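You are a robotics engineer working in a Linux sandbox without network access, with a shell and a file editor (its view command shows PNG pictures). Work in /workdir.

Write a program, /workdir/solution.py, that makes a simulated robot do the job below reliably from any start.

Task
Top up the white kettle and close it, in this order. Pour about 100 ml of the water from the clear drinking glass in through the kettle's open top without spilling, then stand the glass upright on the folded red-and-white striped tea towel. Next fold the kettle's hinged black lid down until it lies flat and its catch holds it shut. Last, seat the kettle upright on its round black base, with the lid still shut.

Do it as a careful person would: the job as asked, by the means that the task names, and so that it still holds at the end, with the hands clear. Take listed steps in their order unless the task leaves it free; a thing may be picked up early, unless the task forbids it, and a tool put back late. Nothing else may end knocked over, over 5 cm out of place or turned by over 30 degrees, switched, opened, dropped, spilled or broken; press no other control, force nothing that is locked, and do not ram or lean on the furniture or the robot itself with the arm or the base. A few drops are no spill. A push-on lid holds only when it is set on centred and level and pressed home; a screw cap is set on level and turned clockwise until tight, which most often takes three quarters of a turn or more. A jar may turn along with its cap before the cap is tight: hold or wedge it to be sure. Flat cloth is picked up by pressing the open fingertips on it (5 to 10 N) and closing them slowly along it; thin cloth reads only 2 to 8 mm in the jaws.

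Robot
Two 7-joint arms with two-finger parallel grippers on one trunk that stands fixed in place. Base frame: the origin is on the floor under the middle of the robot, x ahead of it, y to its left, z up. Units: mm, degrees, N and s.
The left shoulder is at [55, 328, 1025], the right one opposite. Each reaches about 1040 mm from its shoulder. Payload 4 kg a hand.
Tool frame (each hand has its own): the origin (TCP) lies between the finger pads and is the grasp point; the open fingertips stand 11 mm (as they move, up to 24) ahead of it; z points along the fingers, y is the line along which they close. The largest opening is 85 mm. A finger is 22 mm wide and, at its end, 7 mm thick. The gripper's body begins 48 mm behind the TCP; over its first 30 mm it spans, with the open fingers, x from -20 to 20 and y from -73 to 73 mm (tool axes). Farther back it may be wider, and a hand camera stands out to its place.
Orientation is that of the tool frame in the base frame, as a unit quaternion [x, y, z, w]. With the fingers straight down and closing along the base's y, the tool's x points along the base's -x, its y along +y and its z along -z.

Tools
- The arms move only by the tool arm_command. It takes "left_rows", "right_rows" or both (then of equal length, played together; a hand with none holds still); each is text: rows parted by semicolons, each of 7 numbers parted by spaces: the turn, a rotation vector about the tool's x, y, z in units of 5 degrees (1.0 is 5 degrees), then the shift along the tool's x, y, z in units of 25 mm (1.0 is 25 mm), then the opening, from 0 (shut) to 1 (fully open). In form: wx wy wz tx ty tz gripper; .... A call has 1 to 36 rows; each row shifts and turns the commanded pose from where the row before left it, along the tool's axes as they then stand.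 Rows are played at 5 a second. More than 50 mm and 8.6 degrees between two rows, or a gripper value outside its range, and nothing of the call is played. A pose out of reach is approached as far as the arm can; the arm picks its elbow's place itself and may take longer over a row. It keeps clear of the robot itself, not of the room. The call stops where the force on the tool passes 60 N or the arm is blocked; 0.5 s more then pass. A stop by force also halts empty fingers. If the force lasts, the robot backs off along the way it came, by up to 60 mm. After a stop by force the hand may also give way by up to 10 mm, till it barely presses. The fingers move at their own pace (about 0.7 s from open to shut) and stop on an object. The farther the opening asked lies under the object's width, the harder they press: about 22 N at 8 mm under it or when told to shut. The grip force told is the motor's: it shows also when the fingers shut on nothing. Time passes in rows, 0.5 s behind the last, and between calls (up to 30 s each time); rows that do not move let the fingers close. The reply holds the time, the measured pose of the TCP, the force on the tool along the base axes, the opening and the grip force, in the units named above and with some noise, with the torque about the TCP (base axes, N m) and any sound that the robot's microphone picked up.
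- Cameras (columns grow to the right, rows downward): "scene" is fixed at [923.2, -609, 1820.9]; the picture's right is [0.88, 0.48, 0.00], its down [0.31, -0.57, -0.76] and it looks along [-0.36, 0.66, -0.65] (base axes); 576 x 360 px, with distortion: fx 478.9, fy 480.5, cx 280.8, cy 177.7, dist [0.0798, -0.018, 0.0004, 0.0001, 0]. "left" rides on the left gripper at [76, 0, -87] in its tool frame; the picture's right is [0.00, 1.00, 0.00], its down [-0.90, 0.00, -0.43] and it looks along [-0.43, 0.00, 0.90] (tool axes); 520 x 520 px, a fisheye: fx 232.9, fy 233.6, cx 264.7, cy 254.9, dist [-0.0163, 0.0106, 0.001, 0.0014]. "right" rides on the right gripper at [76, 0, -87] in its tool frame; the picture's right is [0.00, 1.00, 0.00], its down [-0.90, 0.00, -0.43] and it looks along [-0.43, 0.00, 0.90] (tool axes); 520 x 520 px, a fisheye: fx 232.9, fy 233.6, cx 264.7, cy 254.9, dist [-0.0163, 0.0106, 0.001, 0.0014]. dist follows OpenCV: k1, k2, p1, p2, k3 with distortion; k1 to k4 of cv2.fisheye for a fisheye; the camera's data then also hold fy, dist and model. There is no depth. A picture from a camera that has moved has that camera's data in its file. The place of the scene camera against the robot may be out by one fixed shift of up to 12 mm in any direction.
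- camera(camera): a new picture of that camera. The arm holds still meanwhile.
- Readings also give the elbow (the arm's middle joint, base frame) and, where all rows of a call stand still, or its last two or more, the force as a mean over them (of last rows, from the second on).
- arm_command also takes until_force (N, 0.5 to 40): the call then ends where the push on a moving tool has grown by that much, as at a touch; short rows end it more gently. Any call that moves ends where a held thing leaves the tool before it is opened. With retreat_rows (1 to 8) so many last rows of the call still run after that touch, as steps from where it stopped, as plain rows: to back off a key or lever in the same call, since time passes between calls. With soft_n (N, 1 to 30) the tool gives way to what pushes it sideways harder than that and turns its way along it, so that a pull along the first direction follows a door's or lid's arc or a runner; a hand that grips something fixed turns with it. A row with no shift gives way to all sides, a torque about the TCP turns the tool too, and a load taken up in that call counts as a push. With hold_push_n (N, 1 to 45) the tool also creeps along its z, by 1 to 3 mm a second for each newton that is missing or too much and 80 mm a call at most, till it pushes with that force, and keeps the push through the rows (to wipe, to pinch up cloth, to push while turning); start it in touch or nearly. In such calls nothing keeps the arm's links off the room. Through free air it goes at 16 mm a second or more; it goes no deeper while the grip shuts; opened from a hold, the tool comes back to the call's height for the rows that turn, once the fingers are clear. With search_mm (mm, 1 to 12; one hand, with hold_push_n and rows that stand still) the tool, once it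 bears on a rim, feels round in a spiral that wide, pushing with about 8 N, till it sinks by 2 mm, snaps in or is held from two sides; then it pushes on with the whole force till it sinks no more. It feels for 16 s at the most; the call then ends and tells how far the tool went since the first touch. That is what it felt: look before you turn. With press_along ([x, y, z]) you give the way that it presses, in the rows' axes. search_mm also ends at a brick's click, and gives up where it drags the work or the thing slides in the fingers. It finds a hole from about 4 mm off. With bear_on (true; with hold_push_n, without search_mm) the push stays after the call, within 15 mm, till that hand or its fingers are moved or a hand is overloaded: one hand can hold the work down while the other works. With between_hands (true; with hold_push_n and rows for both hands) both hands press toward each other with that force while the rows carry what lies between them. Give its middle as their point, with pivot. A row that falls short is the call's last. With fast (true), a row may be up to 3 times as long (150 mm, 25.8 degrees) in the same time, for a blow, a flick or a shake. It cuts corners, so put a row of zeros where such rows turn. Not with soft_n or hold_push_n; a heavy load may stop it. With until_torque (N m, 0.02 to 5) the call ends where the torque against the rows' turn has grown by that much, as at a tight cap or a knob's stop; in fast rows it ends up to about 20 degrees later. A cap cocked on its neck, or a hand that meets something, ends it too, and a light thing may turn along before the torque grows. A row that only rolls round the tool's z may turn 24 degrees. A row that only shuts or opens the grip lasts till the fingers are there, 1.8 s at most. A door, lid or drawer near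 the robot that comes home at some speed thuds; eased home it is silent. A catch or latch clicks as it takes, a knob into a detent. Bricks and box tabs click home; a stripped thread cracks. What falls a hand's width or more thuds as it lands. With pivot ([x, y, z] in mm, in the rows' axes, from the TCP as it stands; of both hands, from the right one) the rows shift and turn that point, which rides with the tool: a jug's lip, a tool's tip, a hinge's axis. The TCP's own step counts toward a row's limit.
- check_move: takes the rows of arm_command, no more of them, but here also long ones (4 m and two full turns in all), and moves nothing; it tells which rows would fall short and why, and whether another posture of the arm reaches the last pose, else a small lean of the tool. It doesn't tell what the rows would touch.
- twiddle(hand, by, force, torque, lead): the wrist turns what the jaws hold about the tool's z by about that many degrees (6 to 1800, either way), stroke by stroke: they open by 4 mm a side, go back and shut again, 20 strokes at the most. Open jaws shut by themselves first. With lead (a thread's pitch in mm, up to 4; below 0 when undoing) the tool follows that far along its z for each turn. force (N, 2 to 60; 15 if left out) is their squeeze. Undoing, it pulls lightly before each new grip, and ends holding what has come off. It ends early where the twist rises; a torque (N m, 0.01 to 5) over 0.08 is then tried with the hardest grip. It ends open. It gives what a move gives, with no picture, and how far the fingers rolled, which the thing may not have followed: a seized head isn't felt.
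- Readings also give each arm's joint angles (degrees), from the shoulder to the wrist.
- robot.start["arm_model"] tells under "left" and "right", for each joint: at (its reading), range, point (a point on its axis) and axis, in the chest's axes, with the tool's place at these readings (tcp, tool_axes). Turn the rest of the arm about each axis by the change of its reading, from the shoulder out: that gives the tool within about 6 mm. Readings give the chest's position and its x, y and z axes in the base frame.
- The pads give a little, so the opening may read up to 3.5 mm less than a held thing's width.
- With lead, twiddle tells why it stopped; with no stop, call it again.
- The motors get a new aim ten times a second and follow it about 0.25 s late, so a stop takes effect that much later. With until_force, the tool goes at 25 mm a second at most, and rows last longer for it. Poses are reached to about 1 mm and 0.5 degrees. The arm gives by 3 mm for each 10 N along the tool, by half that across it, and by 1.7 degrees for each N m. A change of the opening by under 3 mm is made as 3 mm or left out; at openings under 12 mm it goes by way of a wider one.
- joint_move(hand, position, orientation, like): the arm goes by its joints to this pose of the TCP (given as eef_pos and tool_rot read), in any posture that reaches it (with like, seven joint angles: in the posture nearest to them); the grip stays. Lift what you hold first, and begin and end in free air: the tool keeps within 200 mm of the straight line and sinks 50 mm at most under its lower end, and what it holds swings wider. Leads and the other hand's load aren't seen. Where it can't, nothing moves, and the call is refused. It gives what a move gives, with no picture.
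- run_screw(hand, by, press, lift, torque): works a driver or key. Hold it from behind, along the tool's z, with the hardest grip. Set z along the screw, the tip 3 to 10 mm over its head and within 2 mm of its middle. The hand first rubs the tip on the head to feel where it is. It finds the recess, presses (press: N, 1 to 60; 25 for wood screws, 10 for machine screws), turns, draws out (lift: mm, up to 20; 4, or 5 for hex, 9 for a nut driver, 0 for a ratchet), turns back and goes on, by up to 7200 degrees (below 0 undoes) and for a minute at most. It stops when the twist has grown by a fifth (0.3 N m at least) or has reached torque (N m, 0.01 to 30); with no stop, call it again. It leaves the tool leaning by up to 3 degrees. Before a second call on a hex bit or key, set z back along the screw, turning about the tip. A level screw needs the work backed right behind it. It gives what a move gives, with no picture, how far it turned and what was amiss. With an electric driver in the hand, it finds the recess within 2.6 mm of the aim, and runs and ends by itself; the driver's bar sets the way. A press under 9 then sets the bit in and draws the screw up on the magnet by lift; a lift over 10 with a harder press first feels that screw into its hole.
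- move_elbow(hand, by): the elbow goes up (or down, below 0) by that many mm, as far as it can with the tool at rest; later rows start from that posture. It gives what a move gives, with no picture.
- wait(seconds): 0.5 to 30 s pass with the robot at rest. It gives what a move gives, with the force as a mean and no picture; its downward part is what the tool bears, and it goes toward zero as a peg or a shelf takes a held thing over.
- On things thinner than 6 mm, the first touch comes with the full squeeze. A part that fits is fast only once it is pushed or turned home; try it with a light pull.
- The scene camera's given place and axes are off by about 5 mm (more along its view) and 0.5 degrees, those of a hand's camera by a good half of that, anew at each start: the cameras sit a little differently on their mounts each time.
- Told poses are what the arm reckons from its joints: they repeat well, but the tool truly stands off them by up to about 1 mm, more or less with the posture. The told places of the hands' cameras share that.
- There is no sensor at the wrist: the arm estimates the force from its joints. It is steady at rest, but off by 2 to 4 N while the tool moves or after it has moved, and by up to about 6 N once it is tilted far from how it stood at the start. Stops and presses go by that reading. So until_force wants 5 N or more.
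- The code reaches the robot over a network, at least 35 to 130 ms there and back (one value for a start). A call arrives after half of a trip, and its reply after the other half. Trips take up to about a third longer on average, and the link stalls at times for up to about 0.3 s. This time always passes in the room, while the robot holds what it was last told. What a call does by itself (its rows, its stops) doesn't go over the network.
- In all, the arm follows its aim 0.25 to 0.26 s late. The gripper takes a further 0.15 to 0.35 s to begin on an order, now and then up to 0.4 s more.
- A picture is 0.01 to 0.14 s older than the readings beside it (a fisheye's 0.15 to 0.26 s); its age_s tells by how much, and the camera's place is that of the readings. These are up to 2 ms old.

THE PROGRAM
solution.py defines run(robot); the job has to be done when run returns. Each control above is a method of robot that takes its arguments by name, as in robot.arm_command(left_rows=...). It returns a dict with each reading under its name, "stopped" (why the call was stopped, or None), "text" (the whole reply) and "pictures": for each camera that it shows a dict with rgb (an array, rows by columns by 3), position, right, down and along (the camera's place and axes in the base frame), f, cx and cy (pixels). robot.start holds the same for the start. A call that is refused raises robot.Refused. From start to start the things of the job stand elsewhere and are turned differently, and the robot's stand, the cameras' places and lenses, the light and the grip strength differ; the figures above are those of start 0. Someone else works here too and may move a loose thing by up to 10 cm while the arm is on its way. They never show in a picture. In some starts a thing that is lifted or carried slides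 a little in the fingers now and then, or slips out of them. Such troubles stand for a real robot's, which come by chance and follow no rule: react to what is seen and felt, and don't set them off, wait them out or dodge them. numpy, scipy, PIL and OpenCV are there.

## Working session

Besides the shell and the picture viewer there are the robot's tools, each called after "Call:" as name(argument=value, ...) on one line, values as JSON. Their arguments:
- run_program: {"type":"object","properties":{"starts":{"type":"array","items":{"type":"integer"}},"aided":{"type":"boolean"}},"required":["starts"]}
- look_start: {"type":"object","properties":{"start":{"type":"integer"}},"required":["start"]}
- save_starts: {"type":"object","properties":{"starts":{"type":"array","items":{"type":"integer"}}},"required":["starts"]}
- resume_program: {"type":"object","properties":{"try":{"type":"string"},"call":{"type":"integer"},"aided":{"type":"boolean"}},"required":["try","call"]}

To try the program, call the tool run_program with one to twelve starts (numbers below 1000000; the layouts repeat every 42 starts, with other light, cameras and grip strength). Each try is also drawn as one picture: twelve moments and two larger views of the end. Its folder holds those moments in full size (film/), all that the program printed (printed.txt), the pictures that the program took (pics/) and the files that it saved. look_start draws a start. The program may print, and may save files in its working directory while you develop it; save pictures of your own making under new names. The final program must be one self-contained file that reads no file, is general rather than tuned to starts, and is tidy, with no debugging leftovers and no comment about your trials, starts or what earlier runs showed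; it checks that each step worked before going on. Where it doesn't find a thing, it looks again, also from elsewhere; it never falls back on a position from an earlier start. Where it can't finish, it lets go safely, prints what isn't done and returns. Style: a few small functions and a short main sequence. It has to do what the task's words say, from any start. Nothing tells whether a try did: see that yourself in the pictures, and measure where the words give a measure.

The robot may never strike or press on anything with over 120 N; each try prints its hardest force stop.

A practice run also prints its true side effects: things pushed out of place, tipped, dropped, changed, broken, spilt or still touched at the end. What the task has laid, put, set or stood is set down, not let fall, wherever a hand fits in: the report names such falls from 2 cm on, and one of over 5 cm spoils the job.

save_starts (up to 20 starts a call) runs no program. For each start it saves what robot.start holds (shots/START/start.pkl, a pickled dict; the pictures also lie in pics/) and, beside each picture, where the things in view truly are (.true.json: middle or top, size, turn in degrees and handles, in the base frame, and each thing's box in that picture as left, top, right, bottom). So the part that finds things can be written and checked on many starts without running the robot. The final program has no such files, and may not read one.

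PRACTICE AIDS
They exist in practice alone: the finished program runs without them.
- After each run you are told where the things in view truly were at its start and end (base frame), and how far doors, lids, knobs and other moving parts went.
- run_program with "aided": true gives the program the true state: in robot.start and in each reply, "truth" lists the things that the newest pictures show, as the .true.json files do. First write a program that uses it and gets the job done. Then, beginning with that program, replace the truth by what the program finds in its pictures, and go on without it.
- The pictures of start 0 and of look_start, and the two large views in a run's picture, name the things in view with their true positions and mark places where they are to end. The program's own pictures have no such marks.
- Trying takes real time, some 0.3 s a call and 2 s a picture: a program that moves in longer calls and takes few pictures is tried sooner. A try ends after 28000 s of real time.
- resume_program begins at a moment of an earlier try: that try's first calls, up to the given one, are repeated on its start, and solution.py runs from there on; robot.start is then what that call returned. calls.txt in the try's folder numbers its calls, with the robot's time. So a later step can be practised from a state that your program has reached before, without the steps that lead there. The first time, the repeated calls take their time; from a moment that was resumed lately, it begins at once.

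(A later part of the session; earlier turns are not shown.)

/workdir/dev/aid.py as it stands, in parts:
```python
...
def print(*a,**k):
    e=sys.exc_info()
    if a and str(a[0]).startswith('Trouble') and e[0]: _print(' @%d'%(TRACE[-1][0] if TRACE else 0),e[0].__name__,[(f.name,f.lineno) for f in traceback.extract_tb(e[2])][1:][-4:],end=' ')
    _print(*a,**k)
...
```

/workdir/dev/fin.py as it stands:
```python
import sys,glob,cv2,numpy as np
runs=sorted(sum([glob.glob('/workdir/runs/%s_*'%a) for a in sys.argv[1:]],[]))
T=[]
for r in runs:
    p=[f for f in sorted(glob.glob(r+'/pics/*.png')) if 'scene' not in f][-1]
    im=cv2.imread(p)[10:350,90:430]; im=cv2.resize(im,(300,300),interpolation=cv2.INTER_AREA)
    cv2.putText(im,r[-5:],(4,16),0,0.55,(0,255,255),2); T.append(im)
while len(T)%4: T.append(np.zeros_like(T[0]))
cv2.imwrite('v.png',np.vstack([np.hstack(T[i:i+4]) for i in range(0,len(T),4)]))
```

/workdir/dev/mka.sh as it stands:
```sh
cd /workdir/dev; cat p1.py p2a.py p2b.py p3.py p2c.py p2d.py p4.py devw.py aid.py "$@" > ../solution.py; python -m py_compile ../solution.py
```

Call:
run_program(starts=[29401,29403,29404,29405,29406,29407,29411,29418,29421,29423,29424,29427])

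```text
start 29401: the program ran to its end; ended at 720 s after 509 calls; force stops 0; side effects: none; picture: runs/085_start29401/film.png
truly, at the start (base frame, mm): drinking glass middle [608.0, 65.0, 956.0], turned 143.0 degrees; kettle middle [881.0, -23.0, 1008.0], turned 89.0 degrees; folded tea towel middle [604.0, 340.0, 918.0], turned 143.0 degrees; kettle lid middle [880.0, -1.0, 1166.0], turned to 81.8 degrees (shut 0.0, open 82.0); kettle base top [953.0, 324.0, 927.0], turned -107.0 degrees
truly, at the end (base frame, mm): drinking glass middle [603.0, 341.0, 973.0], turned 177.0 degrees; kettle middle [936.0, 353.0, 1024.0], turned 124.0 degrees; folded tea towel middle [604.0, 340.0, 918.0], turned 144.0 degrees; kettle lid middle [951.0, 330.0, 1125.0], turned to -0.0 degrees (shut 0.0, open 82.0); kettle base middle [953.0, 324.0, 921.0], turned -17.0 degrees; kettle base cord middle [1048.0, 277.0, 962.0]; kettle base plug middle [1088.0, 140.0, 1080.0], turned -90.0 degrees; top kitchen unit drawer middle [725.0, 199.0, 787.0], slid to 0.0 (shut 0.0, open 475.0); empty condensed milk tin middle [1030.0, 30.0, 951.0], turned -180.0 degrees; washing-up liquid cap middle [1008.0, -69.0, 1091.0], turned -90.0 degrees; bottle of washing-up liquid middle [1008.0, -69.0, 1002.0], turned -90.0 degrees
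truly, parts that move: kettle lid turns from 0 (shut) to 82 (open) degrees: 81.8 at the start, -0 to 81.9 on the way, -0 at the end; top kitchen unit drawer slides from 0 (shut) to 475 (open) mm: 0 at the start, 0 to 0 on the way, 0 at the end; kettle switch turns from 0 (shut) to 14 (open) degrees: 0 at the start, 0 to 0 on the way, 0 at the end; second kitchen unit drawer slides from 0 (shut) to 475 (open) mm: 0 at the start, 0 to 0 on the way, 0 at the end; tap spout turns from 0 (shut) to 60 (open) degrees: 0 at the start, 0 to 0 on the way, 0 at the end; tap lever turns from 0 (shut) to 40 (open) degrees: -0 at the start, -0 to -0 on the way, -0 at the end
About 95 ml were poured.
All done.

start 29403: the program ran to its end; ended at 355 s after 245 calls; force stops 0; side effects: none; picture: runs/085_start29403/film.png
truly, at the start (base frame, mm): drinking glass middle [616.0, -38.0, 956.0], turned 75.0 degrees; kettle middle [870.0, 63.0, 1008.0], turned -98.0 degrees; folded tea towel middle [626.0, 202.0, 918.0], turned 30.0 degrees; kettle lid middle [868.0, 41.0, 1166.0], turned to 81.8 degrees (shut 0.0, open 82.0); kettle base top [897.0, 303.0, 927.0], turned 85.0 degrees
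truly, at the end (base frame, mm): drinking glass middle [623.0, 200.0, 973.0], turned 66.0 degrees; kettle middle [888.0, 267.0, 1024.0], turned -102.0 degrees; folded tea towel middle [626.0, 202.0, 918.0], turned 30.0 degrees; kettle lid middle [895.0, 294.0, 1125.0], turned to -0.0 degrees (shut 0.0, open 82.0); kettle switch middle [789.0, 263.0, 948.0], turned to 0.0 degrees (shut 0.0, open 14.0); kettle base middle [897.0, 303.0, 921.0], turned 175.0 degrees; kettle base cord middle [960.0, 153.0, 974.0]; top kitchen unit drawer middle [725.0, 199.0, 787.0], slid to 0.0 (shut 0.0, open 475.0); kettle base plug middle [1088.0, 140.0, 1080.0], turned -90.0 degrees; empty condensed milk tin middle [1030.0, 30.0, 951.0], turned -180.0 degrees; washing-up liquid cap middle [1008.0, -69.0, 1091.0], turned -90.0 degrees; bottle of washing-up liquid middle [1008.0, -69.0, 1002.0], turned -90.0 degrees; second kitchen unit drawer middle [725.0, 199.0, 642.0], slid to 0.0 (shut 0.0, open 475.0)
truly, parts that move: kettle lid turns from 0 (shut) to 82 (open) degrees: 81.8 at the start, -0 to 81.8 on the way, -0 at the end; kettle switch turns from 0 (shut) to 14 (open) degrees: 0 at the start, 0 to 0 on the way, 0 at the end; top kitchen unit drawer slides from 0 (shut) to 475 (open) mm: 0 at the start, 0 to 0 on the way, 0 at the end; tap spout turns from 0 (shut) to 60 (open) degrees: 0 at the start, 0 to 0 on the way, 0 at the end; second kitchen unit drawer slides from 0 (shut) to 475 (open) mm: 0 at the start, 0 to 0 on the way, 0 at the end
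About 96 ml were poured.
All done.

start 29404: the program ran to its end; ended at 393 s after 262 calls; force stops 0; side effects: none; picture: runs/085_start29404/film.png
truly, at the start (base frame, mm): drinking glass middle [640.0, -130.0, 956.0], turned -3.0 degrees; kettle middle [864.0, 2.0, 1008.0], turned -98.0 degrees; folded tea towel middle [605.0, 136.0, 918.0], turned -46.0 degrees; kettle lid middle [861.0, -20.0, 1166.0], turned to 81.8 degrees (shut 0.0, open 82.0); kettle base top [888.0, 303.0, 927.0], turned 54.0 degrees
truly, at the end (base frame, mm): drinking glass middle [606.0, 138.0, 973.0], turned -2.0 degrees; kettle middle [879.0, 278.0, 1024.0], turned -110.0 degrees; folded tea towel middle [605.0, 136.0, 918.0], turned -46.0 degrees; kettle lid middle [888.0, 305.0, 1125.0], turned to -0.0 degrees (shut 0.0, open 82.0); kettle switch middle [780.0, 288.0, 948.0], turned to 0.0 degrees (shut 0.0, open 14.0); kettle base middle [888.0, 303.0, 921.0], turned 144.0 degrees; kettle base cord middle [942.0, 189.0, 977.0]; top kitchen unit drawer middle [725.0, 199.0, 787.0], slid to 0.0 (shut 0.0, open 475.0); kettle base plug middle [1088.0, 140.0, 1080.0], turned -90.0 degrees; empty condensed milk tin middle [1030.0, 30.0, 951.0], turned -180.0 degrees; washing-up liquid cap middle [1008.0, -69.0, 1091.0], turned -90.0 degrees; bottle of washing-up liquid middle [1008.0, -69.0, 1002.0], turned -90.0 degrees; second kitchen unit drawer middle [725.0, 199.0, 642.0], slid to 0.0 (shut 0.0, open 475.0)
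truly, parts that move: kettle lid turns from 0 (shut) to 82 (open) degrees: 81.8 at the start, -0 to 81.8 on the way, -0 at the end; kettle switch turns from 0 (shut) to 14 (open) degrees: 0 at the start, 0 to 0 on the way, 0 at the end; top kitchen unit drawer slides from 0 (shut) to 475 (open) mm: 0 at the start, 0 to 0 on the way, 0 at the end; tap spout turns from 0 (shut) to 60 (open) degrees: 0 at the start, 0 to 0 on the way, 0 at the end; second kitchen unit drawer slides from 0 (shut) to 475 (open) mm: 0 at the start, 0 to 0 on the way, 0 at the end
About 100 ml were poured.
All done.

start 29405: the program ran to its end; ended at 525 s after 361 calls; force stops 0; side effects: none; picture: runs/085_start29405/film.png
truly, at the start (base frame, mm): drinking glass middle [655.0, 134.0, 956.0], turned 72.0 degrees; kettle middle [914.0, 33.0, 1008.0], turned -89.0 degrees; folded tea towel middle [646.0, 362.0, 918.0], turned 129.0 degrees; kettle lid middle [915.0, 11.0, 1166.0], turned to 81.8 degrees (shut 0.0, open 82.0); kettle base top [934.0, 329.0, 927.0], turned 163.0 degrees
truly, at the end (base frame, mm): drinking glass middle [643.0, 358.0, 973.0], turned 64.0 degrees; kettle middle [915.0, 353.0, 1024.0], turned 137.0 degrees; folded tea towel middle [646.0, 362.0, 918.0], turned 129.0 degrees; kettle lid middle [935.0, 334.0, 1125.0], turned to -0.0 degrees (shut 0.0, open 82.0); kettle base middle [934.0, 329.0, 921.0], turned -107.0 degrees; kettle base cord middle [1075.0, 176.0, 943.0]; top kitchen unit drawer middle [775.0, 199.0, 787.0], slid to 0.0 (shut 0.0, open 475.0); kettle base plug middle [1138.0, 140.0, 1080.0], turned -90.0 degrees; empty condensed milk tin middle [1080.0, 30.0, 951.0], turned -180.0 degrees; washing-up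 liquid cap middle [1058.0, -69.0, 1091.0], turned -90.0 degrees; bottle of washing-up liquid middle [1058.0, -69.0, 1002.0], turned -90.0 degrees; second kitchen unit drawer middle [775.0, 199.0, 642.0], slid to 0.0 (shut 0.0, open 475.0)
truly, parts that move: kettle lid turns from 0 (shut) to 82 (open) degrees: 81.8 at the start, -0 to 82 on the way, -0 at the end; kettle switch turns from 0 (shut) to 14 (open) degrees: 0 at the start, 0 to 0 on the way, 0 at the end; top kitchen unit drawer slides from 0 (shut) to 475 (open) mm: 0 at the start, 0 to 0 on the way, 0 at the end; second kitchen unit drawer slides from 0 (shut) to 475 (open) mm: 0 at the start, 0 to 0 on the way, 0 at the end; tap spout turns from 0 (shut) to 60 (open) degrees: 0 at the start, 0 to 0 on the way, 0 at the end
About 94 ml were poured.
All done.

start 29406: the program ran to its end; ended at 439 s after 312 calls; force stops 0; side effects: none; picture: runs/085_start29406/film.png
truly, at the start (base frame, mm): drinking glass middle [578.0, -30.0, 956.0], turned 70.0 degrees; kettle middle [781.0, 143.0, 1008.0], turned 2.0 degrees; folded tea towel middle [705.0, 362.0, 918.0], turned 129.0 degrees; kettle lid middle [803.0, 144.0, 1166.0], turned to 81.8 degrees (shut 0.0, open 82.0); kettle base top [926.0, 457.0, 927.0], turned -180.0 degrees
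truly, at the end (base frame, mm): drinking glass middle [686.0, 360.0, 973.0], turned 68.0 degrees; kettle middle [898.0, 425.0, 1024.0], turned -82.0 degrees; folded tea towel middle [705.0, 362.0, 918.0], turned 129.0 degrees; kettle lid middle [894.0, 452.0, 1125.0], turned to -0.0 degrees (shut 0.0, open 82.0); kettle base top [890.0, 453.0, 927.0], turned -180.0 degrees; kettle switch middle [806.0, 387.0, 948.0], turned to 0.0 degrees (shut 0.0, open 14.0); kettle base middle [890.0, 453.0, 921.0], turned -90.0 degrees; kettle base cord middle [1033.0, 300.0, 953.0]; top kitchen unit drawer middle [725.0, 249.0, 787.0], slid to 0.0 (shut 0.0, open 475.0); kettle base plug middle [1088.0, 190.0, 1080.0], turned -90.0 degrees; empty condensed milk tin middle [1030.0, 80.0, 951.0], turned -180.0 degrees
truly, parts that move: kettle lid turns from 0 (shut) to 82 (open) degrees: 81.8 at the start, -0 to 81.9 on the way, -0 at the end; kettle switch turns from 0 (shut) to 14 (open) degrees: 0 at the start, 0 to 0 on the way, 0 at the end; top kitchen unit drawer slides from 0 (shut) to 475 (open) mm: 0 at the start, 0 to 0 on the way, 0 at the end; second kitchen unit drawer slides from 0 (shut) to 475 (open) mm: 0 at the start, 0 to 0 on the way, 0 at the end; tap spout turns from 0 (shut) to 60 (open) degrees: 0 at the start, 0 to 0 on the way, 0 at the end
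About 102 ml were poured.
All done.

start 29407: the program ran to its end; ended at 351 s after 210 calls; force stops 0; side effects: none; picture: runs/085_start29407/film.png
truly, at the start (base frame, mm): drinking glass middle [649.0, -24.0, 956.0], turned -72.0 degrees; kettle middle [843.0, 109.0, 1008.0], turned -102.0 degrees; folded tea towel middle [571.0, 227.0, 918.0], turned -1.0 degrees; kettle lid middle [839.0, 88.0, 1166.0], turned to 81.8 degrees (shut 0.0, open 82.0); kettle base top [915.0, 357.0, 927.0], turned 89.0 degrees
truly, at the end (base frame, mm): drinking glass middle [567.0, 224.0, 973.0], turned -76.0 degrees; kettle middle [905.0, 324.0, 1024.0], turned -104.0 degrees; folded tea towel middle [571.0, 227.0, 918.0], turned -1.0 degrees; kettle lid middle [912.0, 351.0, 1125.0], turned to -0.0 degrees (shut 0.0, open 82.0); kettle switch middle [805.0, 324.0, 948.0], turned to 0.0 degrees (shut 0.0, open 14.0); kettle base middle [915.0, 357.0, 921.0], turned 179.0 degrees; kettle base cord middle [971.0, 196.0, 966.0]; top kitchen unit drawer middle [725.0, 249.0, 787.0], slid to 0.0 (shut 0.0, open 475.0); kettle base plug middle [1088.0, 190.0, 1080.0], turned -90.0 degrees; empty condensed milk tin middle [1030.0, 80.0, 951.0], turned -180.0 degrees; washing-up liquid cap middle [1008.0, -19.0, 1091.0], turned -90.0 degrees; bottle of washing-up liquid middle [1008.0, -19.0, 1002.0], turned -90.0 degrees; second kitchen unit drawer middle [725.0, 249.0, 642.0], slid to 0.0 (shut 0.0, open 475.0)
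truly, parts that move: kettle lid turns from 0 (shut) to 82 (open) degrees: 81.8 at the start, -0 to 81.8 on the way, -0 at the end; kettle switch turns from 0 (shut) to 14 (open) degrees: 0 at the start, 0 to 0 on the way, 0 at the end; top kitchen unit drawer slides from 0 (shut) to 475 (open) mm: 0 at the start, 0 to 0 on the way, 0 at the end; second kitchen unit drawer slides from 0 (shut) to 475 (open) mm: 0 at the start, 0 to 0 on the way, 0 at the end; tap spout turns from 0 (shut) to 60 (open) degrees: 0 at the start, 0 to 0 on the way, 0 at the end
About 101 ml were poured.
All done.

start 29411: the program ran to its end; ended at 301 s after 211 calls; force stops 0; side effects: none; picture: runs/085_start29411/film.png
truly, at the start (base frame, mm): drinking glass middle [670.0, -66.0, 956.0], turned 63.0 degrees; kettle middle [840.0, 53.0, 1008.0], turned 97.0 degrees; folded tea towel middle [556.0, 152.0, 918.0], turned 6.0 degrees; kettle lid middle [837.0, 75.0, 1166.0], turned to 81.8 degrees (shut 0.0, open 82.0); kettle base top [880.0, 346.0, 927.0], turned 89.0 degrees
truly, at the end (base frame, mm): drinking glass middle [554.0, 152.0, 973.0], turned 74.0 degrees; kettle middle [855.0, 363.0, 1024.0], turned 142.0 degrees; folded tea towel middle [556.0, 152.0, 918.0], turned 6.0 degrees; kettle lid middle [877.0, 345.0, 1125.0], turned to -0.0 degrees (shut 0.0, open 82.0); kettle base top [880.0, 346.0, 927.0], turned 89.0 degrees; kettle base cord middle [957.0, 176.0, 968.0]; kettle base middle [880.0, 346.0, 921.0], turned 179.0 degrees; top kitchen unit drawer middle [725.0, 199.0, 787.0], slid to 0.0 (shut 0.0, open 475.0); kettle base plug middle [1088.0, 140.0, 1080.0], turned -90.0 degrees; empty condensed milk tin middle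 [1030.0, 30.0, 951.0], turned -180.0 degrees; washing-up liquid cap middle [1008.0, -69.0, 1091.0], turned -90.0 degrees; bottle of washing-up liquid middle [1008.0, -69.0, 1002.0], turned -90.0 degrees; second kitchen unit drawer middle [725.0, 199.0, 642.0], slid to 0.0 (shut 0.0, open 475.0)
truly, parts that move: kettle lid turns from 0 (shut) to 82 (open) degrees: 81.8 at the start, -0 to 81.9 on the way, -0 at the end; kettle switch turns from 0 (shut) to 14 (open) degrees: 0 at the start, 0 to 0 on the way, 0 at the end; top kitchen unit drawer slides from 0 (shut) to 475 (open) mm: 0 at the start, 0 to 0 on the way, 0 at the end; second kitchen unit drawer slides from 0 (shut) to 475 (open) mm: 0 at the start, 0 to 0 on the way, 0 at the end; tap spout turns from 0 (shut) to 60 (open) degrees: 0 at the start, 0 to 0 on the way, 0 at the end
About 98 ml were poured.
All done.

start 29418: the program ran to its end; ended at 322 s after 220 calls; force stops 0; side effects: none; picture: runs/085_start29418/film.png
truly, at the start (base frame, mm): drinking glass middle [518.0, -46.0, 956.0], turned 11.0 degrees; kettle middle [768.0, -11.0, 1008.0], turned -140.0 degrees; folded tea towel middle [693.0, 315.0, 918.0], turned -62.0 degrees; kettle lid middle [752.0, -26.0, 1166.0], turned to 81.8 degrees (shut 0.0, open 82.0); kettle base top [928.0, 339.0, 927.0], turned -180.0 degrees
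truly, at the end (base frame, mm): drinking glass middle [693.0, 316.0, 973.0], turned 1.0 degrees; kettle middle [924.0, 309.0, 1024.0], turned -98.0 degrees; folded tea towel middle [693.0, 315.0, 918.0], turned -62.0 degrees; kettle lid middle [928.0, 336.0, 1125.0], turned to -0.0 degrees (shut 0.0, open 82.0); kettle switch middle [825.0, 299.0, 948.0], turned to 0.0 degrees (shut 0.0, open 14.0); kettle base middle [928.0, 339.0, 921.0], turned -90.0 degrees; top kitchen unit drawer middle [725.0, 199.0, 787.0], slid to 0.0 (shut 0.0, open 475.0); kettle base cord middle [1052.0, 198.0, 942.0]; kettle base plug middle [1088.0, 140.0, 1080.0], turned -90.0 degrees; empty condensed milk tin middle [1030.0, 30.0, 951.0], turned -180.0 degrees; washing-up liquid cap middle [1008.0, -69.0, 1091.0], turned -90.0 degrees; bottle of washing-up liquid middle [1008.0, -69.0, 1002.0], turned -90.0 degrees; second kitchen unit drawer middle [725.0, 199.0, 642.0], slid to 0.0 (shut 0.0, open 475.0)
truly, parts that move: kettle lid turns from 0 (shut) to 82 (open) degrees: 81.8 at the start, -0 to 81.8 on the way, -0 at the end; kettle switch turns from 0 (shut) to 14 (open) degrees: 0 at the start, 0 to 0 on the way, 0 at the end; top kitchen unit drawer slides from 0 (shut) to 475 (open) mm: 0 at the start, 0 to 0 on the way, 0 at the end; second kitchen unit drawer slides from 0 (shut) to 475 (open) mm: 0 at the start, 0 to 0 on the way, 0 at the end; tap spout turns from 0 (shut) to 60 (open) degrees: 0 at the start, 0 to 0 on the way, 0 at the end
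About 99 ml were poured.
All done.

start 29421: the program ran to its end; ended at 552 s after 382 calls; force stops 0; side effects: none; picture: runs/085_start29421/film.png
truly, at the start (base frame, mm): drinking glass middle [684.0, -66.0, 956.0], turned -125.0 degrees; kettle middle [804.0, 105.0, 1008.0], turned 177.0 degrees; folded tea towel middle [694.0, 406.0, 918.0], turned -80.0 degrees; kettle lid middle [782.0, 106.0, 1166.0], turned to 81.8 degrees (shut 0.0, open 82.0)
truly, at the end (base frame, mm): drinking glass middle [695.0, 404.0, 973.0], turned -98.0 degrees; kettle middle [951.0, 378.0, 1024.0], turned 115.0 degrees; folded tea towel middle [694.0, 406.0, 918.0], turned -80.0 degrees; kettle lid middle [962.0, 352.0, 1125.0], turned to -0.0 degrees (shut 0.0, open 82.0); kettle base middle [963.0, 348.0, 921.0], turned -91.0 degrees; top kitchen unit drawer middle [775.0, 249.0, 787.0], slid to 0.0 (shut 0.0, open 475.0); kettle base cord middle [1100.0, 218.0, 943.0]; kettle base plug middle [1138.0, 190.0, 1080.0], turned -90.0 degrees; empty condensed milk tin middle [1080.0, 80.0, 951.0], turned -180.0 degrees; washing-up liquid cap middle [1058.0, -19.0, 1091.0], turned -90.0 degrees; bottle of washing-up liquid middle [1058.0, -19.0, 1002.0], turned -90.0 degrees; second kitchen unit drawer middle [775.0, 249.0, 642.0], slid to 0.0 (shut 0.0, open 475.0)
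truly, parts that move: kettle lid turns from 0 (shut) to 82 (open) degrees: 81.8 at the start, -0 to 81.9 on the way, -0 at the end; kettle switch turns from 0 (shut) to 14 (open) degrees: 0 at the start, 0 to 0 on the way, 0 at the end; top kitchen unit drawer slides from 0 (shut) to 475 (open) mm: 0 at the start, 0 to 0 on the way, 0 at the end; second kitchen unit drawer slides from 0 (shut) to 475 (open) mm: 0 at the start, 0 to 0 on the way, 0 at the end
About 97 ml were poured.
All done.

start 29423: the program ran to its end; ended at 322 s after 235 calls; force stops 0; side effects: none; picture: runs/085_start29423/film.png
truly, at the start (base frame, mm): drinking glass middle [521.0, 12.0, 956.0], turned 36.0 degrees; kettle middle [738.0, 5.0, 1008.0], turned -177.0 degrees; folded tea towel middle [702.0, 329.0, 918.0], turned 0.0 degrees; kettle lid middle [716.0, 3.0, 1166.0], turned to 81.8 degrees (shut 0.0, open 82.0); kettle base top [913.0, 256.0, 927.0], turned -89.0 degrees
truly, at the end (base frame, mm): drinking glass middle [702.0, 333.0, 973.0], turned 114.0 degrees; kettle middle [901.0, 230.0, 1024.0], turned -111.0 degrees; folded tea towel middle [702.0, 329.0, 918.0], turned 0.0 degrees; kettle lid middle [912.0, 255.0, 1125.0], turned to -0.0 degrees (shut 0.0, open 82.0); kettle switch middle [802.0, 242.0, 948.0], turned to 0.0 degrees (shut 0.0, open 14.0); kettle base middle [913.0, 256.0, 921.0], turned 1.0 degrees; kettle base cord middle [1016.0, 245.0, 953.0]; top kitchen unit drawer middle [725.0, 199.0, 787.0], slid to 0.0 (shut 0.0, open 475.0); kettle base plug middle [1088.0, 140.0, 1080.0], turned -90.0 degrees; empty condensed milk tin middle [1030.0, 30.0, 951.0], turned -180.0 degrees; washing-up liquid cap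 middle [1008.0, -69.0, 1091.0], turned -90.0 degrees; bottle of washing-up liquid middle [1008.0, -69.0, 1002.0], turned -90.0 degrees; second kitchen unit drawer middle [725.0, 199.0, 642.0], slid to 0.0 (shut 0.0, open 475.0)
truly, parts that move: kettle lid turns from 0 (shut) to 82 (open) degrees: 81.8 at the start, -0 to 81.9 on the way, -0 at the end; kettle switch turns from 0 (shut) to 14 (open) degrees: 0 at the start, 0 to 0 on the way, 0 at the end; top kitchen unit drawer slides from 0 (shut) to 475 (open) mm: 0 at the start, 0 to 0 on the way, 0 at the end; second kitchen unit drawer slides from 0 (shut) to 475 (open) mm: 0 at the start, 0 to 0 on the way, 0 at the end; tap spout turns from 0 (shut) to 60 (open) degrees: 0 at the start, 0 to 0 on the way, 0 at the end
About 97 ml were poured.
All done.

start 29424: the program ran to its end; ended at 432 s after 314 calls; force stops 0; side effects: none; picture: runs/085_start29424/film.png
truly, at the start (base frame, mm): drinking glass middle [661.0, 49.0, 956.0], turned 30.0 degrees; kettle middle [893.0, 59.0, 1008.0], turned -102.0 degrees; folded tea towel middle [654.0, 354.0, 918.0], turned 117.0 degrees; kettle lid middle [889.0, 38.0, 1166.0], turned to 81.8 degrees (shut 0.0, open 82.0); kettle base top [943.0, 360.0, 927.0], turned 62.0 degrees
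truly, at the end (base frame, mm): drinking glass middle [658.0, 359.0, 973.0], turned 47.0 degrees; kettle middle [942.0, 328.0, 1024.0], turned -94.0 degrees; folded tea towel middle [654.0, 354.0, 918.0], turned 117.0 degrees; kettle lid middle [944.0, 356.0, 1125.0], turned to -0.0 degrees (shut 0.0, open 82.0); kettle switch middle [844.0, 311.0, 948.0], turned to 0.0 degrees (shut 0.0, open 14.0); kettle base middle [943.0, 360.0, 921.0], turned 152.0 degrees; kettle base cord middle [999.0, 209.0, 978.0]; top kitchen unit drawer middle [775.0, 199.0, 787.0], slid to 0.0 (shut 0.0, open 475.0); kettle base plug middle [1138.0, 140.0, 1080.0], turned -90.0 degrees; empty condensed milk tin middle [1080.0, 30.0, 951.0], turned -180.0 degrees
truly, parts that move: kettle lid turns from 0 (shut) to 82 (open) degrees: 81.8 at the start, -0 to 82 on the way, -0 at the end; kettle switch turns from 0 (shut) to 14 (open) degrees: 0 at the start, 0 to 0 on the way, 0 at the end; top kitchen unit drawer slides from 0 (shut) to 475 (open) mm: 0 at the start, 0 to 0 on the way, 0 at the end; second kitchen unit drawer slides from 0 (shut) to 475 (open) mm: 0 at the start, 0 to 0 on the way, 0 at the end
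About 99 ml were poured.
All done.

start 29427: the program ran to its end; ended at 440 s after 296 calls; force stops 0; side effects: none; picture: runs/085_start29427/film.png
truly, at the start (base frame, mm): drinking glass middle [913.0, -94.0, 956.0], turned 20.0 degrees; kettle middle [844.0, 81.0, 1008.0], turned -177.0 degrees; folded tea towel middle [570.0, 314.0, 918.0], turned -165.0 degrees; kettle lid middle [822.0, 80.0, 1166.0], turned to 81.8 degrees (shut 0.0, open 82.0); kettle base top [953.0, 324.0, 927.0], turned -107.0 degrees
truly, at the end (base frame, mm): drinking glass middle [571.0, 315.0, 973.0], turned 46.0 degrees; kettle middle [936.0, 352.0, 1024.0], turned 125.0 degrees; folded tea towel middle [570.0, 314.0, 918.0], turned -165.0 degrees; kettle lid middle [952.0, 329.0, 1125.0], turned to -0.0 degrees (shut 0.0, open 82.0); kettle base middle [953.0, 324.0, 921.0], turned -17.0 degrees; kettle base cord middle [1048.0, 277.0, 962.0]; kettle base plug middle [1088.0, 140.0, 1080.0], turned -90.0 degrees; top kitchen unit drawer middle [725.0, 199.0, 787.0], slid to 0.0 (shut 0.0, open 475.0); empty condensed milk tin middle [1030.0, 30.0, 951.0], turned -180.0 degrees; washing-up liquid cap middle [1008.0, -69.0, 1091.0], turned -90.0 degrees; bottle of washing-up liquid middle [1008.0, -69.0, 1002.0], turned -90.0 degrees; second kitchen unit drawer middle [725.0, 199.0, 642.0], slid to 0.0 (shut 0.0, open 475.0)
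truly, parts that move: kettle lid turns from 0 (shut) to 82 (open) degrees: 81.8 at the start, -0 to 82 on the way, -0 at the end; kettle switch turns from 0 (shut) to 14 (open) degrees: 0 at the start, 0 to 0 on the way, 0 at the end; top kitchen unit drawer slides from 0 (shut) to 475 (open) mm: 0 at the start, 0 to 0 on the way, 0 at the end; second kitchen unit drawer slides from 0 (shut) to 475 (open) mm: 0 at the start, 0 to 0 on the way, 0 at the end; tap spout turns from 0 (shut) to 60 (open) degrees: 0 at the start, 0 to 0 on the way, 0 at the end; tap lever turns from 0 (shut) to 40 (open) degrees: -0 at the start, -0 to -0 on the way, -0 at the end
About 100 ml were poured.
All done.
```

```bash
cd /workdir/dev; python fin.py 085; ls ../runs/085_start29406 ../runs/085_start29406/film; head -c 600 ../runs/085_start29406/calls.txt
```

```text
../runs/085_start29406:
calls.txt
film
film.png
pics
printed.txt
solution.py

../runs/085_start29406/film:
00_0s.png
01_45s.png
02_84s.png
03_105s.png
04_136s.png
05_199s.png
06_239s.png
07_276s.png
08_319s.png
09_369s.png
10_405s.png
11_439s.png
1 2.9 s arm_command
2 5.8 s joint_move
3 8.7 s joint_move
4 11.5 s joint_move
5 14.5 s joint_move
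6 15.3 s arm_command
7 16.5 s wait
8 16.6 s camera
9 16.6 s camera
10 18.6 s arm_command
11 19.9 s wait
12 19.9 s camera
13 20.0 s camera
14 23.4 s arm_command
15 24.6 s wait
16 24.6 s camera
17 24.7 s camera
18 38.7 s arm_command
19 40.4 s joint_move
20 42.0 s joint_move
21 43.6 s joint_move
22 44.9 s wait
23 44.9 s camera
24 45.0 s camera
25 48.0 s joint_move
26 49.6 s joint_move
27 51.3 s joint_move
28 53.0 s joint_move
29 54.4 s joint_move
30 56.0 s joint_move
31 56.8 s joint_move
32 59.5 s jo
```

View /workdir/dev/v.png

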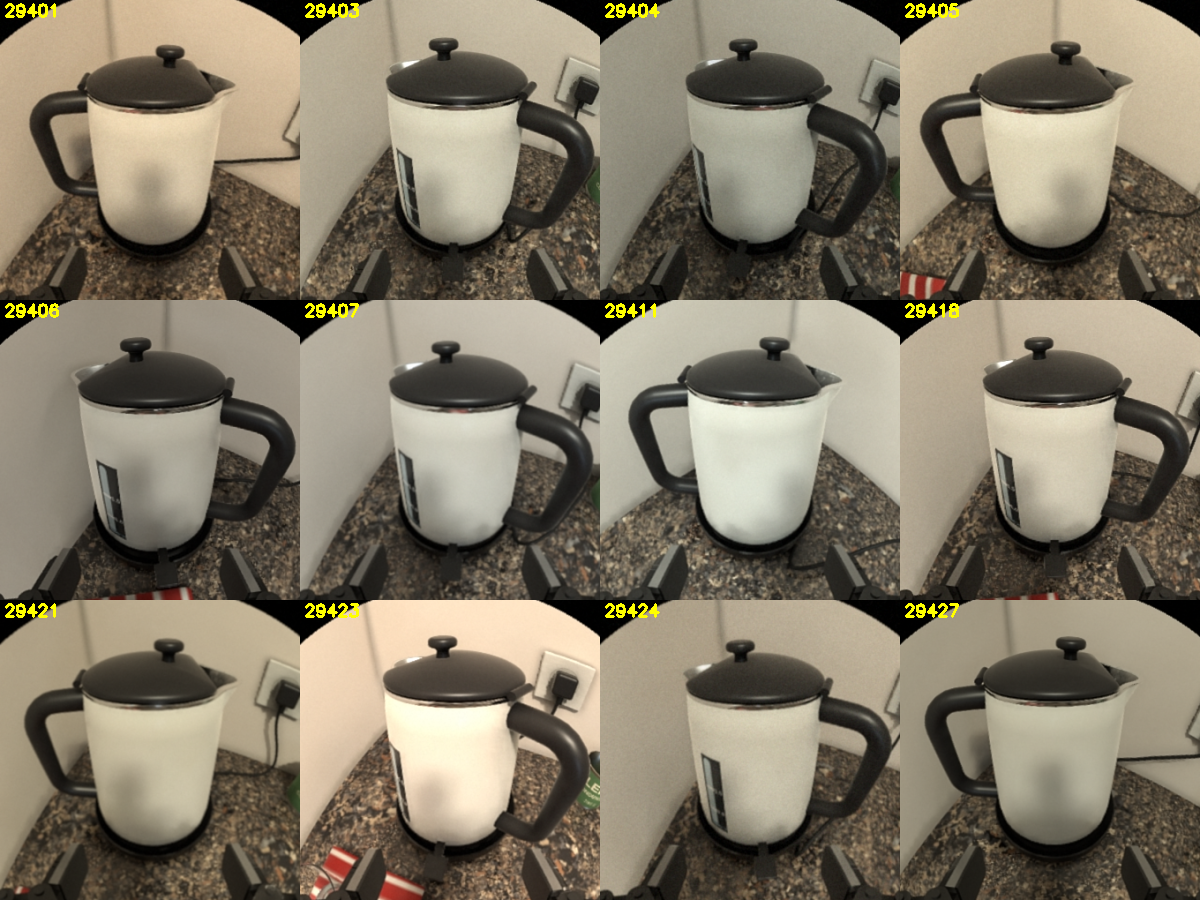

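View /workdir/runs/085_start29406/film.png

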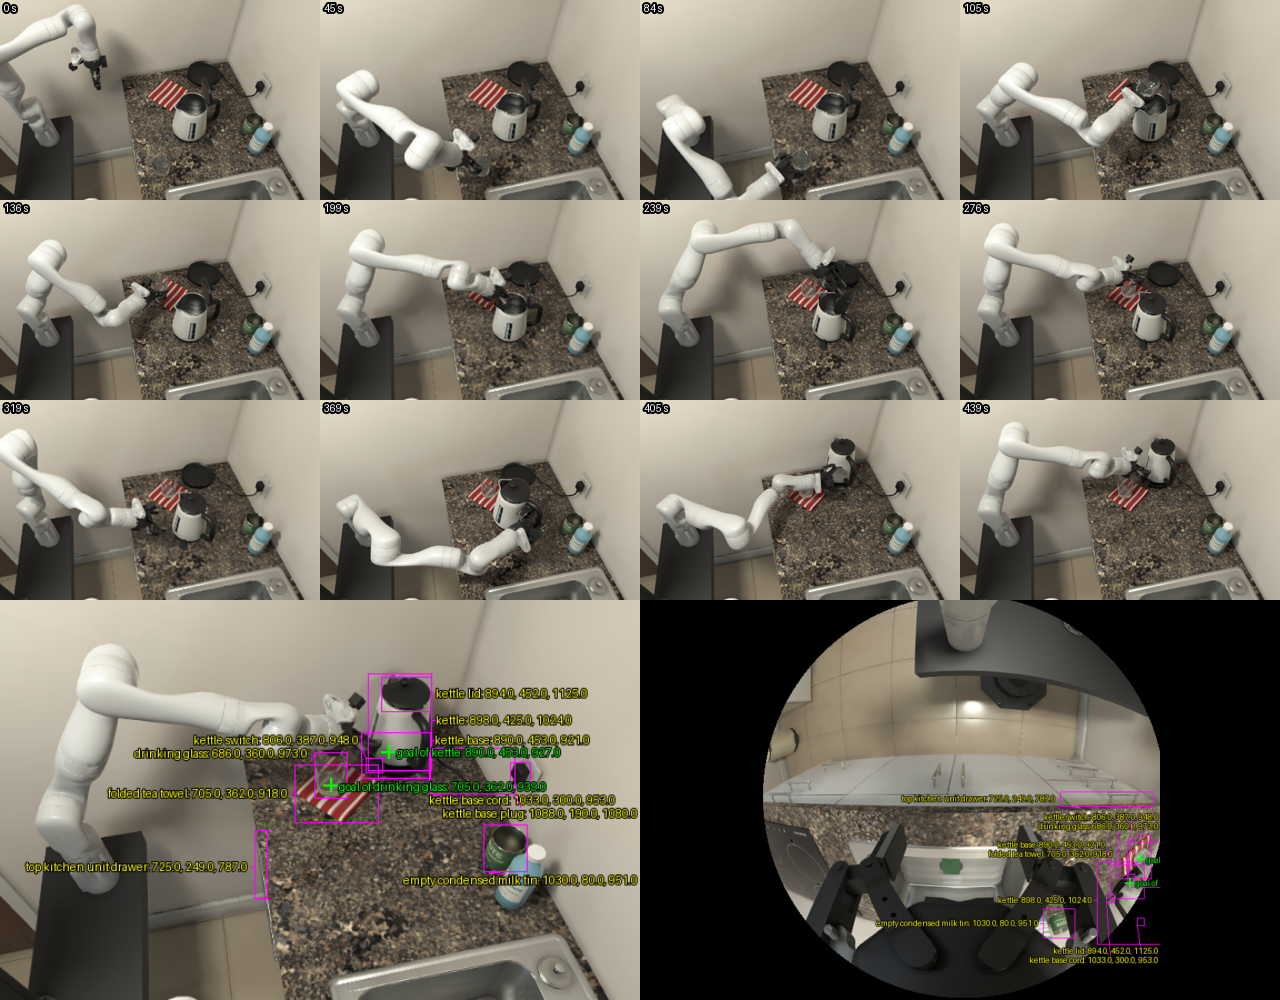

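View /workdir/runs/085_start29401/film.png

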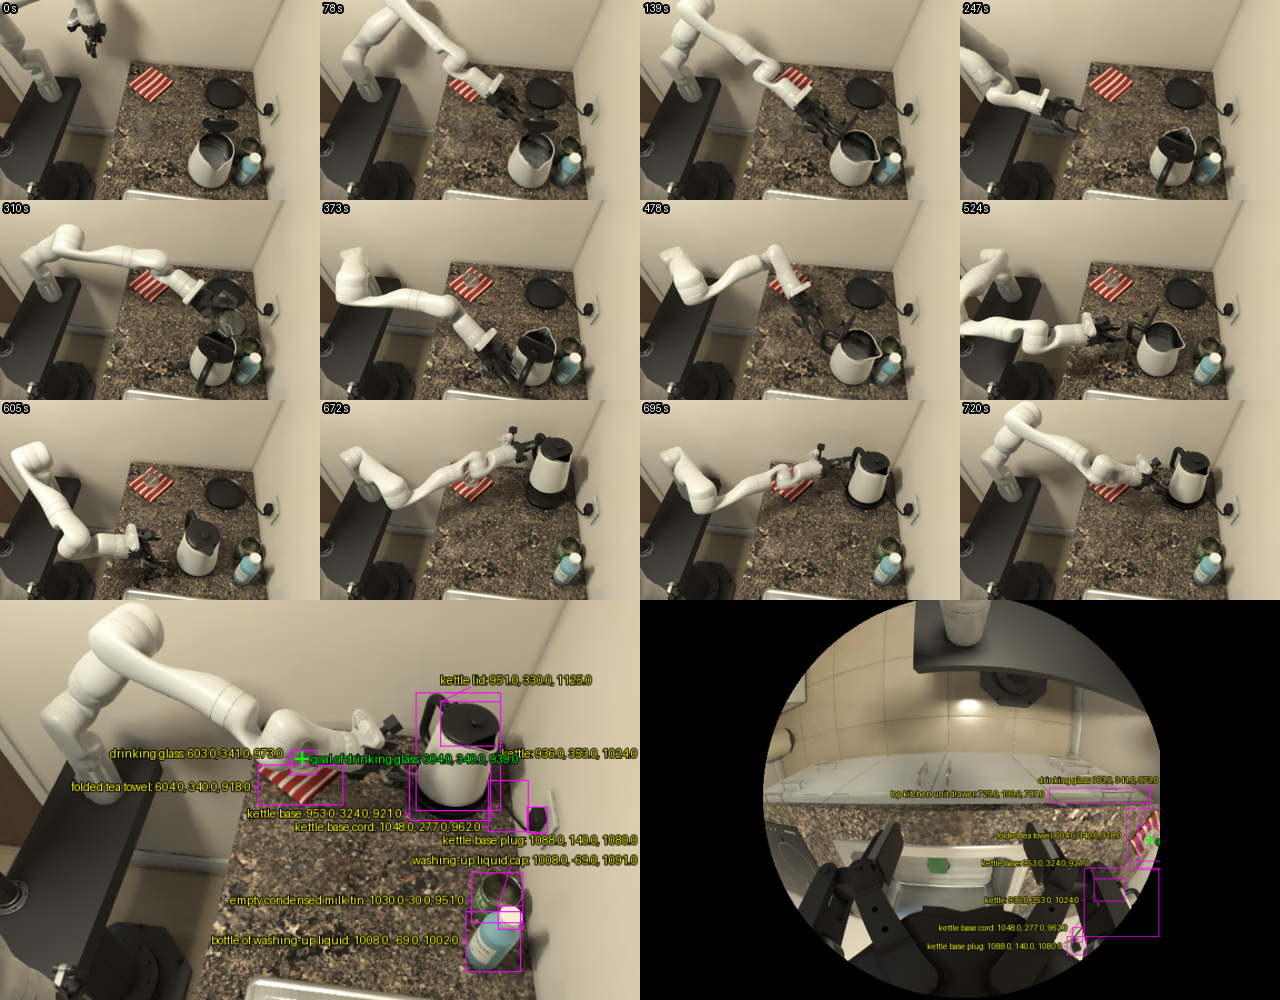

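```bash
cd /workdir/dev; python - <<'EOF'
import glob,cv2,numpy as np
fs=sorted(glob.glob('/workdir/runs/085_start29406/pics/*scene.png'))
print(len(fs),[f[-13:-10] for f in fs])
T=[]
for f in fs[-16:]:
    im=cv2.imread(f)[110:220,255:385]; im=cv2.resize(im,None,fx=3,fy=3,interpolation=cv2.INTER_CUBIC)
    cv2.putText(im,f[-13:-10],(4,16),0,0.55,(0,255,255),2); T.append(im)
cv2.imwrite('v.png',np.vstack([np.hstack(T[i:i+4]) for i in range(0,len(T),4)]))
EOF
```

```text
39 ['000', '012', '016', '020', '029', '052', '061', '067', '072', '077', '081', '085', '092', '096', '100', '104', '113', '122', '149', '154', '174', '180', '184', '201', '213', '217', '223', '230', '242', '249', '262', '287', '297', '305', '309', '314', '320', '337', '340']
```

View /workdir/dev/v.png

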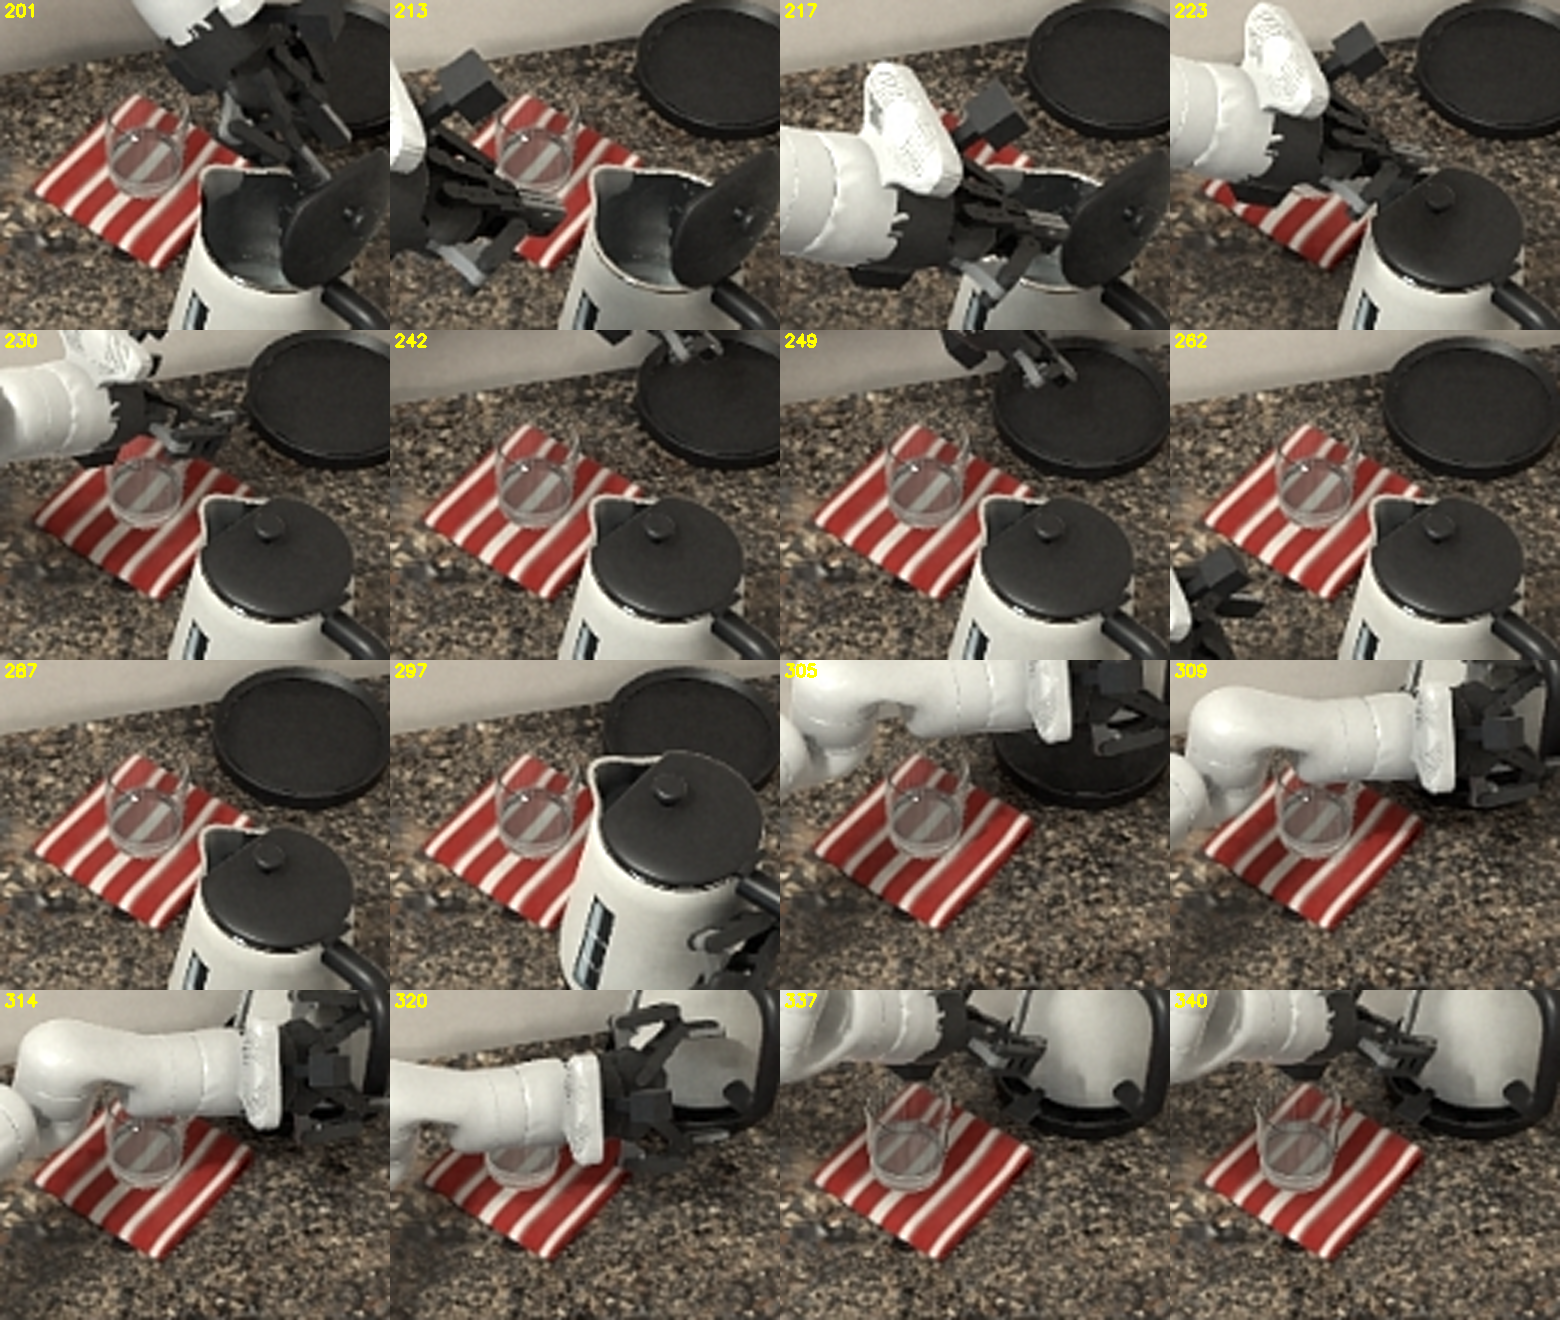

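```bash
cd /workdir/dev; sh mka.sh; cat ds.py; cat devw.py | head -60
```

```text
# dataset from logs
import pickle,sys,glob,time,os
for f in('p1','p2a','p2b','p3','p2c','p2d','p4','devw'): exec(open(f+'.py').read())
import util
np.set_printoptions(precision=1,suppress=True,linewidth=200)
class R: pass
def arm_at(D,reply,h=None):
    r=R(); r.start=D.M['start']; a=Arm(r,h or D.M['hand']); a.reply=reply; return a
def load_run(d):
    M,L=pickle.load(open(f'/workdir/runs/{d}/log.pkl','rb')); D=R(); D.name=d; D.M=M; D.L=L
    if 'middle' in M: D.plane=M['middle']+grid(*[np.arange(-600, 600, 2.5)] * 2, [0])[:, :, 0]
    c=f'/workdir/runs/{d}/cal.pkl'
    if 'cameras' in M: D.err,D.granite=zip(*M['cameras'].values())
    elif os.path.exists(c): D.err,D.bare,D.granite=pickle.load(open(c,'rb'))
    return D
def pic(D,i):
    l=D.L[i]; k=int(l['cam']=='scene')
    return Picture(l['pic'],np.vstack([arm_at(D,l['last'],h).body for h in('left','right')]),D.err[k],D.granite[k])
def true_at(D,i):
    j=i+1 if i+1<len(D.L) and D.L[i]['cam']!='scene' and D.L[i+1]['cam']=='scene' else i
    return true_poses(D.L[j]['all'])
def world_at(D,i,when='before'):
    w=World(D.M['walls'],D.M['idle'],D.M.get('tiles')); w.update(D.L[i][when][0]); w.lid_angle=D.L[i][when][1]; return w
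def names(pat='0[3-9]*'):
    return [d.split('/')[-2] for d in sorted(glob.glob(f'/workdir/runs/{pat}/log.pkl'))]
# dev helpers: true world of a saved start
def true_poses(T):
    W={}
    if 'kettle' in T:
        k=T['kettle']; c=np.array(k['centre'][:2]+[0.])-33*heading(k['yaw']); c[2]=k['foot_top_z'][0] if k['tilt']==0 else k['centre'][2]-98
        W['kettle']=pose(c,k['yaw']*UP); lid=T.get('kettle lid')
        if k['tilt'] and lid and lid['centre'][2]-k['centre'][2]<115:
            d=(np.array(lid['centre'])-k['centre'])@W['kettle'][:3,:3]; ty=np.degrees(np.arctan2(d[0],d[2])-np.arctan2(4.7-33,101)); tx=-np.degrees(np.arctan2(d[1],101))
            K=pose(k['centre'],k['yaw']*UP)@pose(turn=(tx,ty,0)); W['kettle']=K@pose((-33,0,-98))
    for a,b in (('glass','drinking glass'),('towel','folded tea towel'),('base','kettle base'),('bottle','bottle of washing-up liquid'),('tin','empty condensed milk tin')):
        if b in T:
            t=T[b]; c=t.get('centre') or t['top']; W[a]=pose(list(c[:2])+[c[2]-46 if a=='glass' else WORKTOP],t['yaw']*UP*(a=='towel'))
    return W
def idle_points(arm):
    tool_pose,points=arm.chain(arm.joints)
    spine=line([*points[1:],tool_pose[:3,3]],25)
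    return np.vstack([spine[:,None]+5.5*STAR,MAST[:,None]+4*STAR]).reshape(-1,3)
```

Call:
run_program(starts=[29406])

```text
start 29406: the program ran to its end; ended at 433 s after 311 calls; force stops 0; side effects: none; picture: runs/086_start29406/film.png
truly, at the start (base frame, mm): drinking glass middle [578.0, -30.0, 956.0], turned 70.0 degrees; kettle middle [781.0, 143.0, 1008.0], turned 2.0 degrees; folded tea towel middle [705.0, 362.0, 918.0], turned 129.0 degrees; kettle lid middle [803.0, 144.0, 1166.0], turned to 81.8 degrees (shut 0.0, open 82.0); kettle base top [926.0, 457.0, 927.0], turned -180.0 degrees
truly, at the end (base frame, mm): drinking glass middle [693.0, 361.0, 973.0], turned 72.0 degrees; kettle middle [898.0, 420.0, 1024.0], turned -83.0 degrees; folded tea towel middle [705.0, 362.0, 918.0], turned 129.0 degrees; kettle lid middle [895.0, 448.0, 1125.0], turned to -0.0 degrees (shut 0.0, open 82.0); kettle base top [890.0, 452.0, 927.0], turned -179.0 degrees; kettle switch middle [805.0, 385.0, 948.0], turned to 0.0 degrees (shut 0.0, open 14.0); kettle base middle [890.0, 452.0, 921.0], turned -89.0 degrees; kettle base cord middle [1033.0, 300.0, 954.0]; top kitchen unit drawer middle [725.0, 249.0, 787.0], slid to 0.0 (shut 0.0, open 475.0); kettle base plug middle [1088.0, 190.0, 1080.0], turned -90.0 degrees; empty condensed milk tin middle [1030.0, 80.0, 951.0], turned -180.0 degrees
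truly, parts that move: kettle lid turns from 0 (shut) to 82 (open) degrees: 81.8 at the start, -0 to 81.9 on the way, -0 at the end; kettle switch turns from 0 (shut) to 14 (open) degrees: 0 at the start, 0 to 0 on the way, 0 at the end; top kitchen unit drawer slides from 0 (shut) to 475 (open) mm: 0 at the start, 0 to 0 on the way, 0 at the end; second kitchen unit drawer slides from 0 (shut) to 475 (open) mm: 0 at the start, 0 to 0 on the way, 0 at the end; tap spout turns from 0 (shut) to 60 (open) degrees: 0 at the start, 0 to 0 on the way, 0 at the end
l w2 ODD bottle [575.6 103.3]About 103 ml were poured.
 [194 click] UNSEEN66 baAll done.
 cpu56
```

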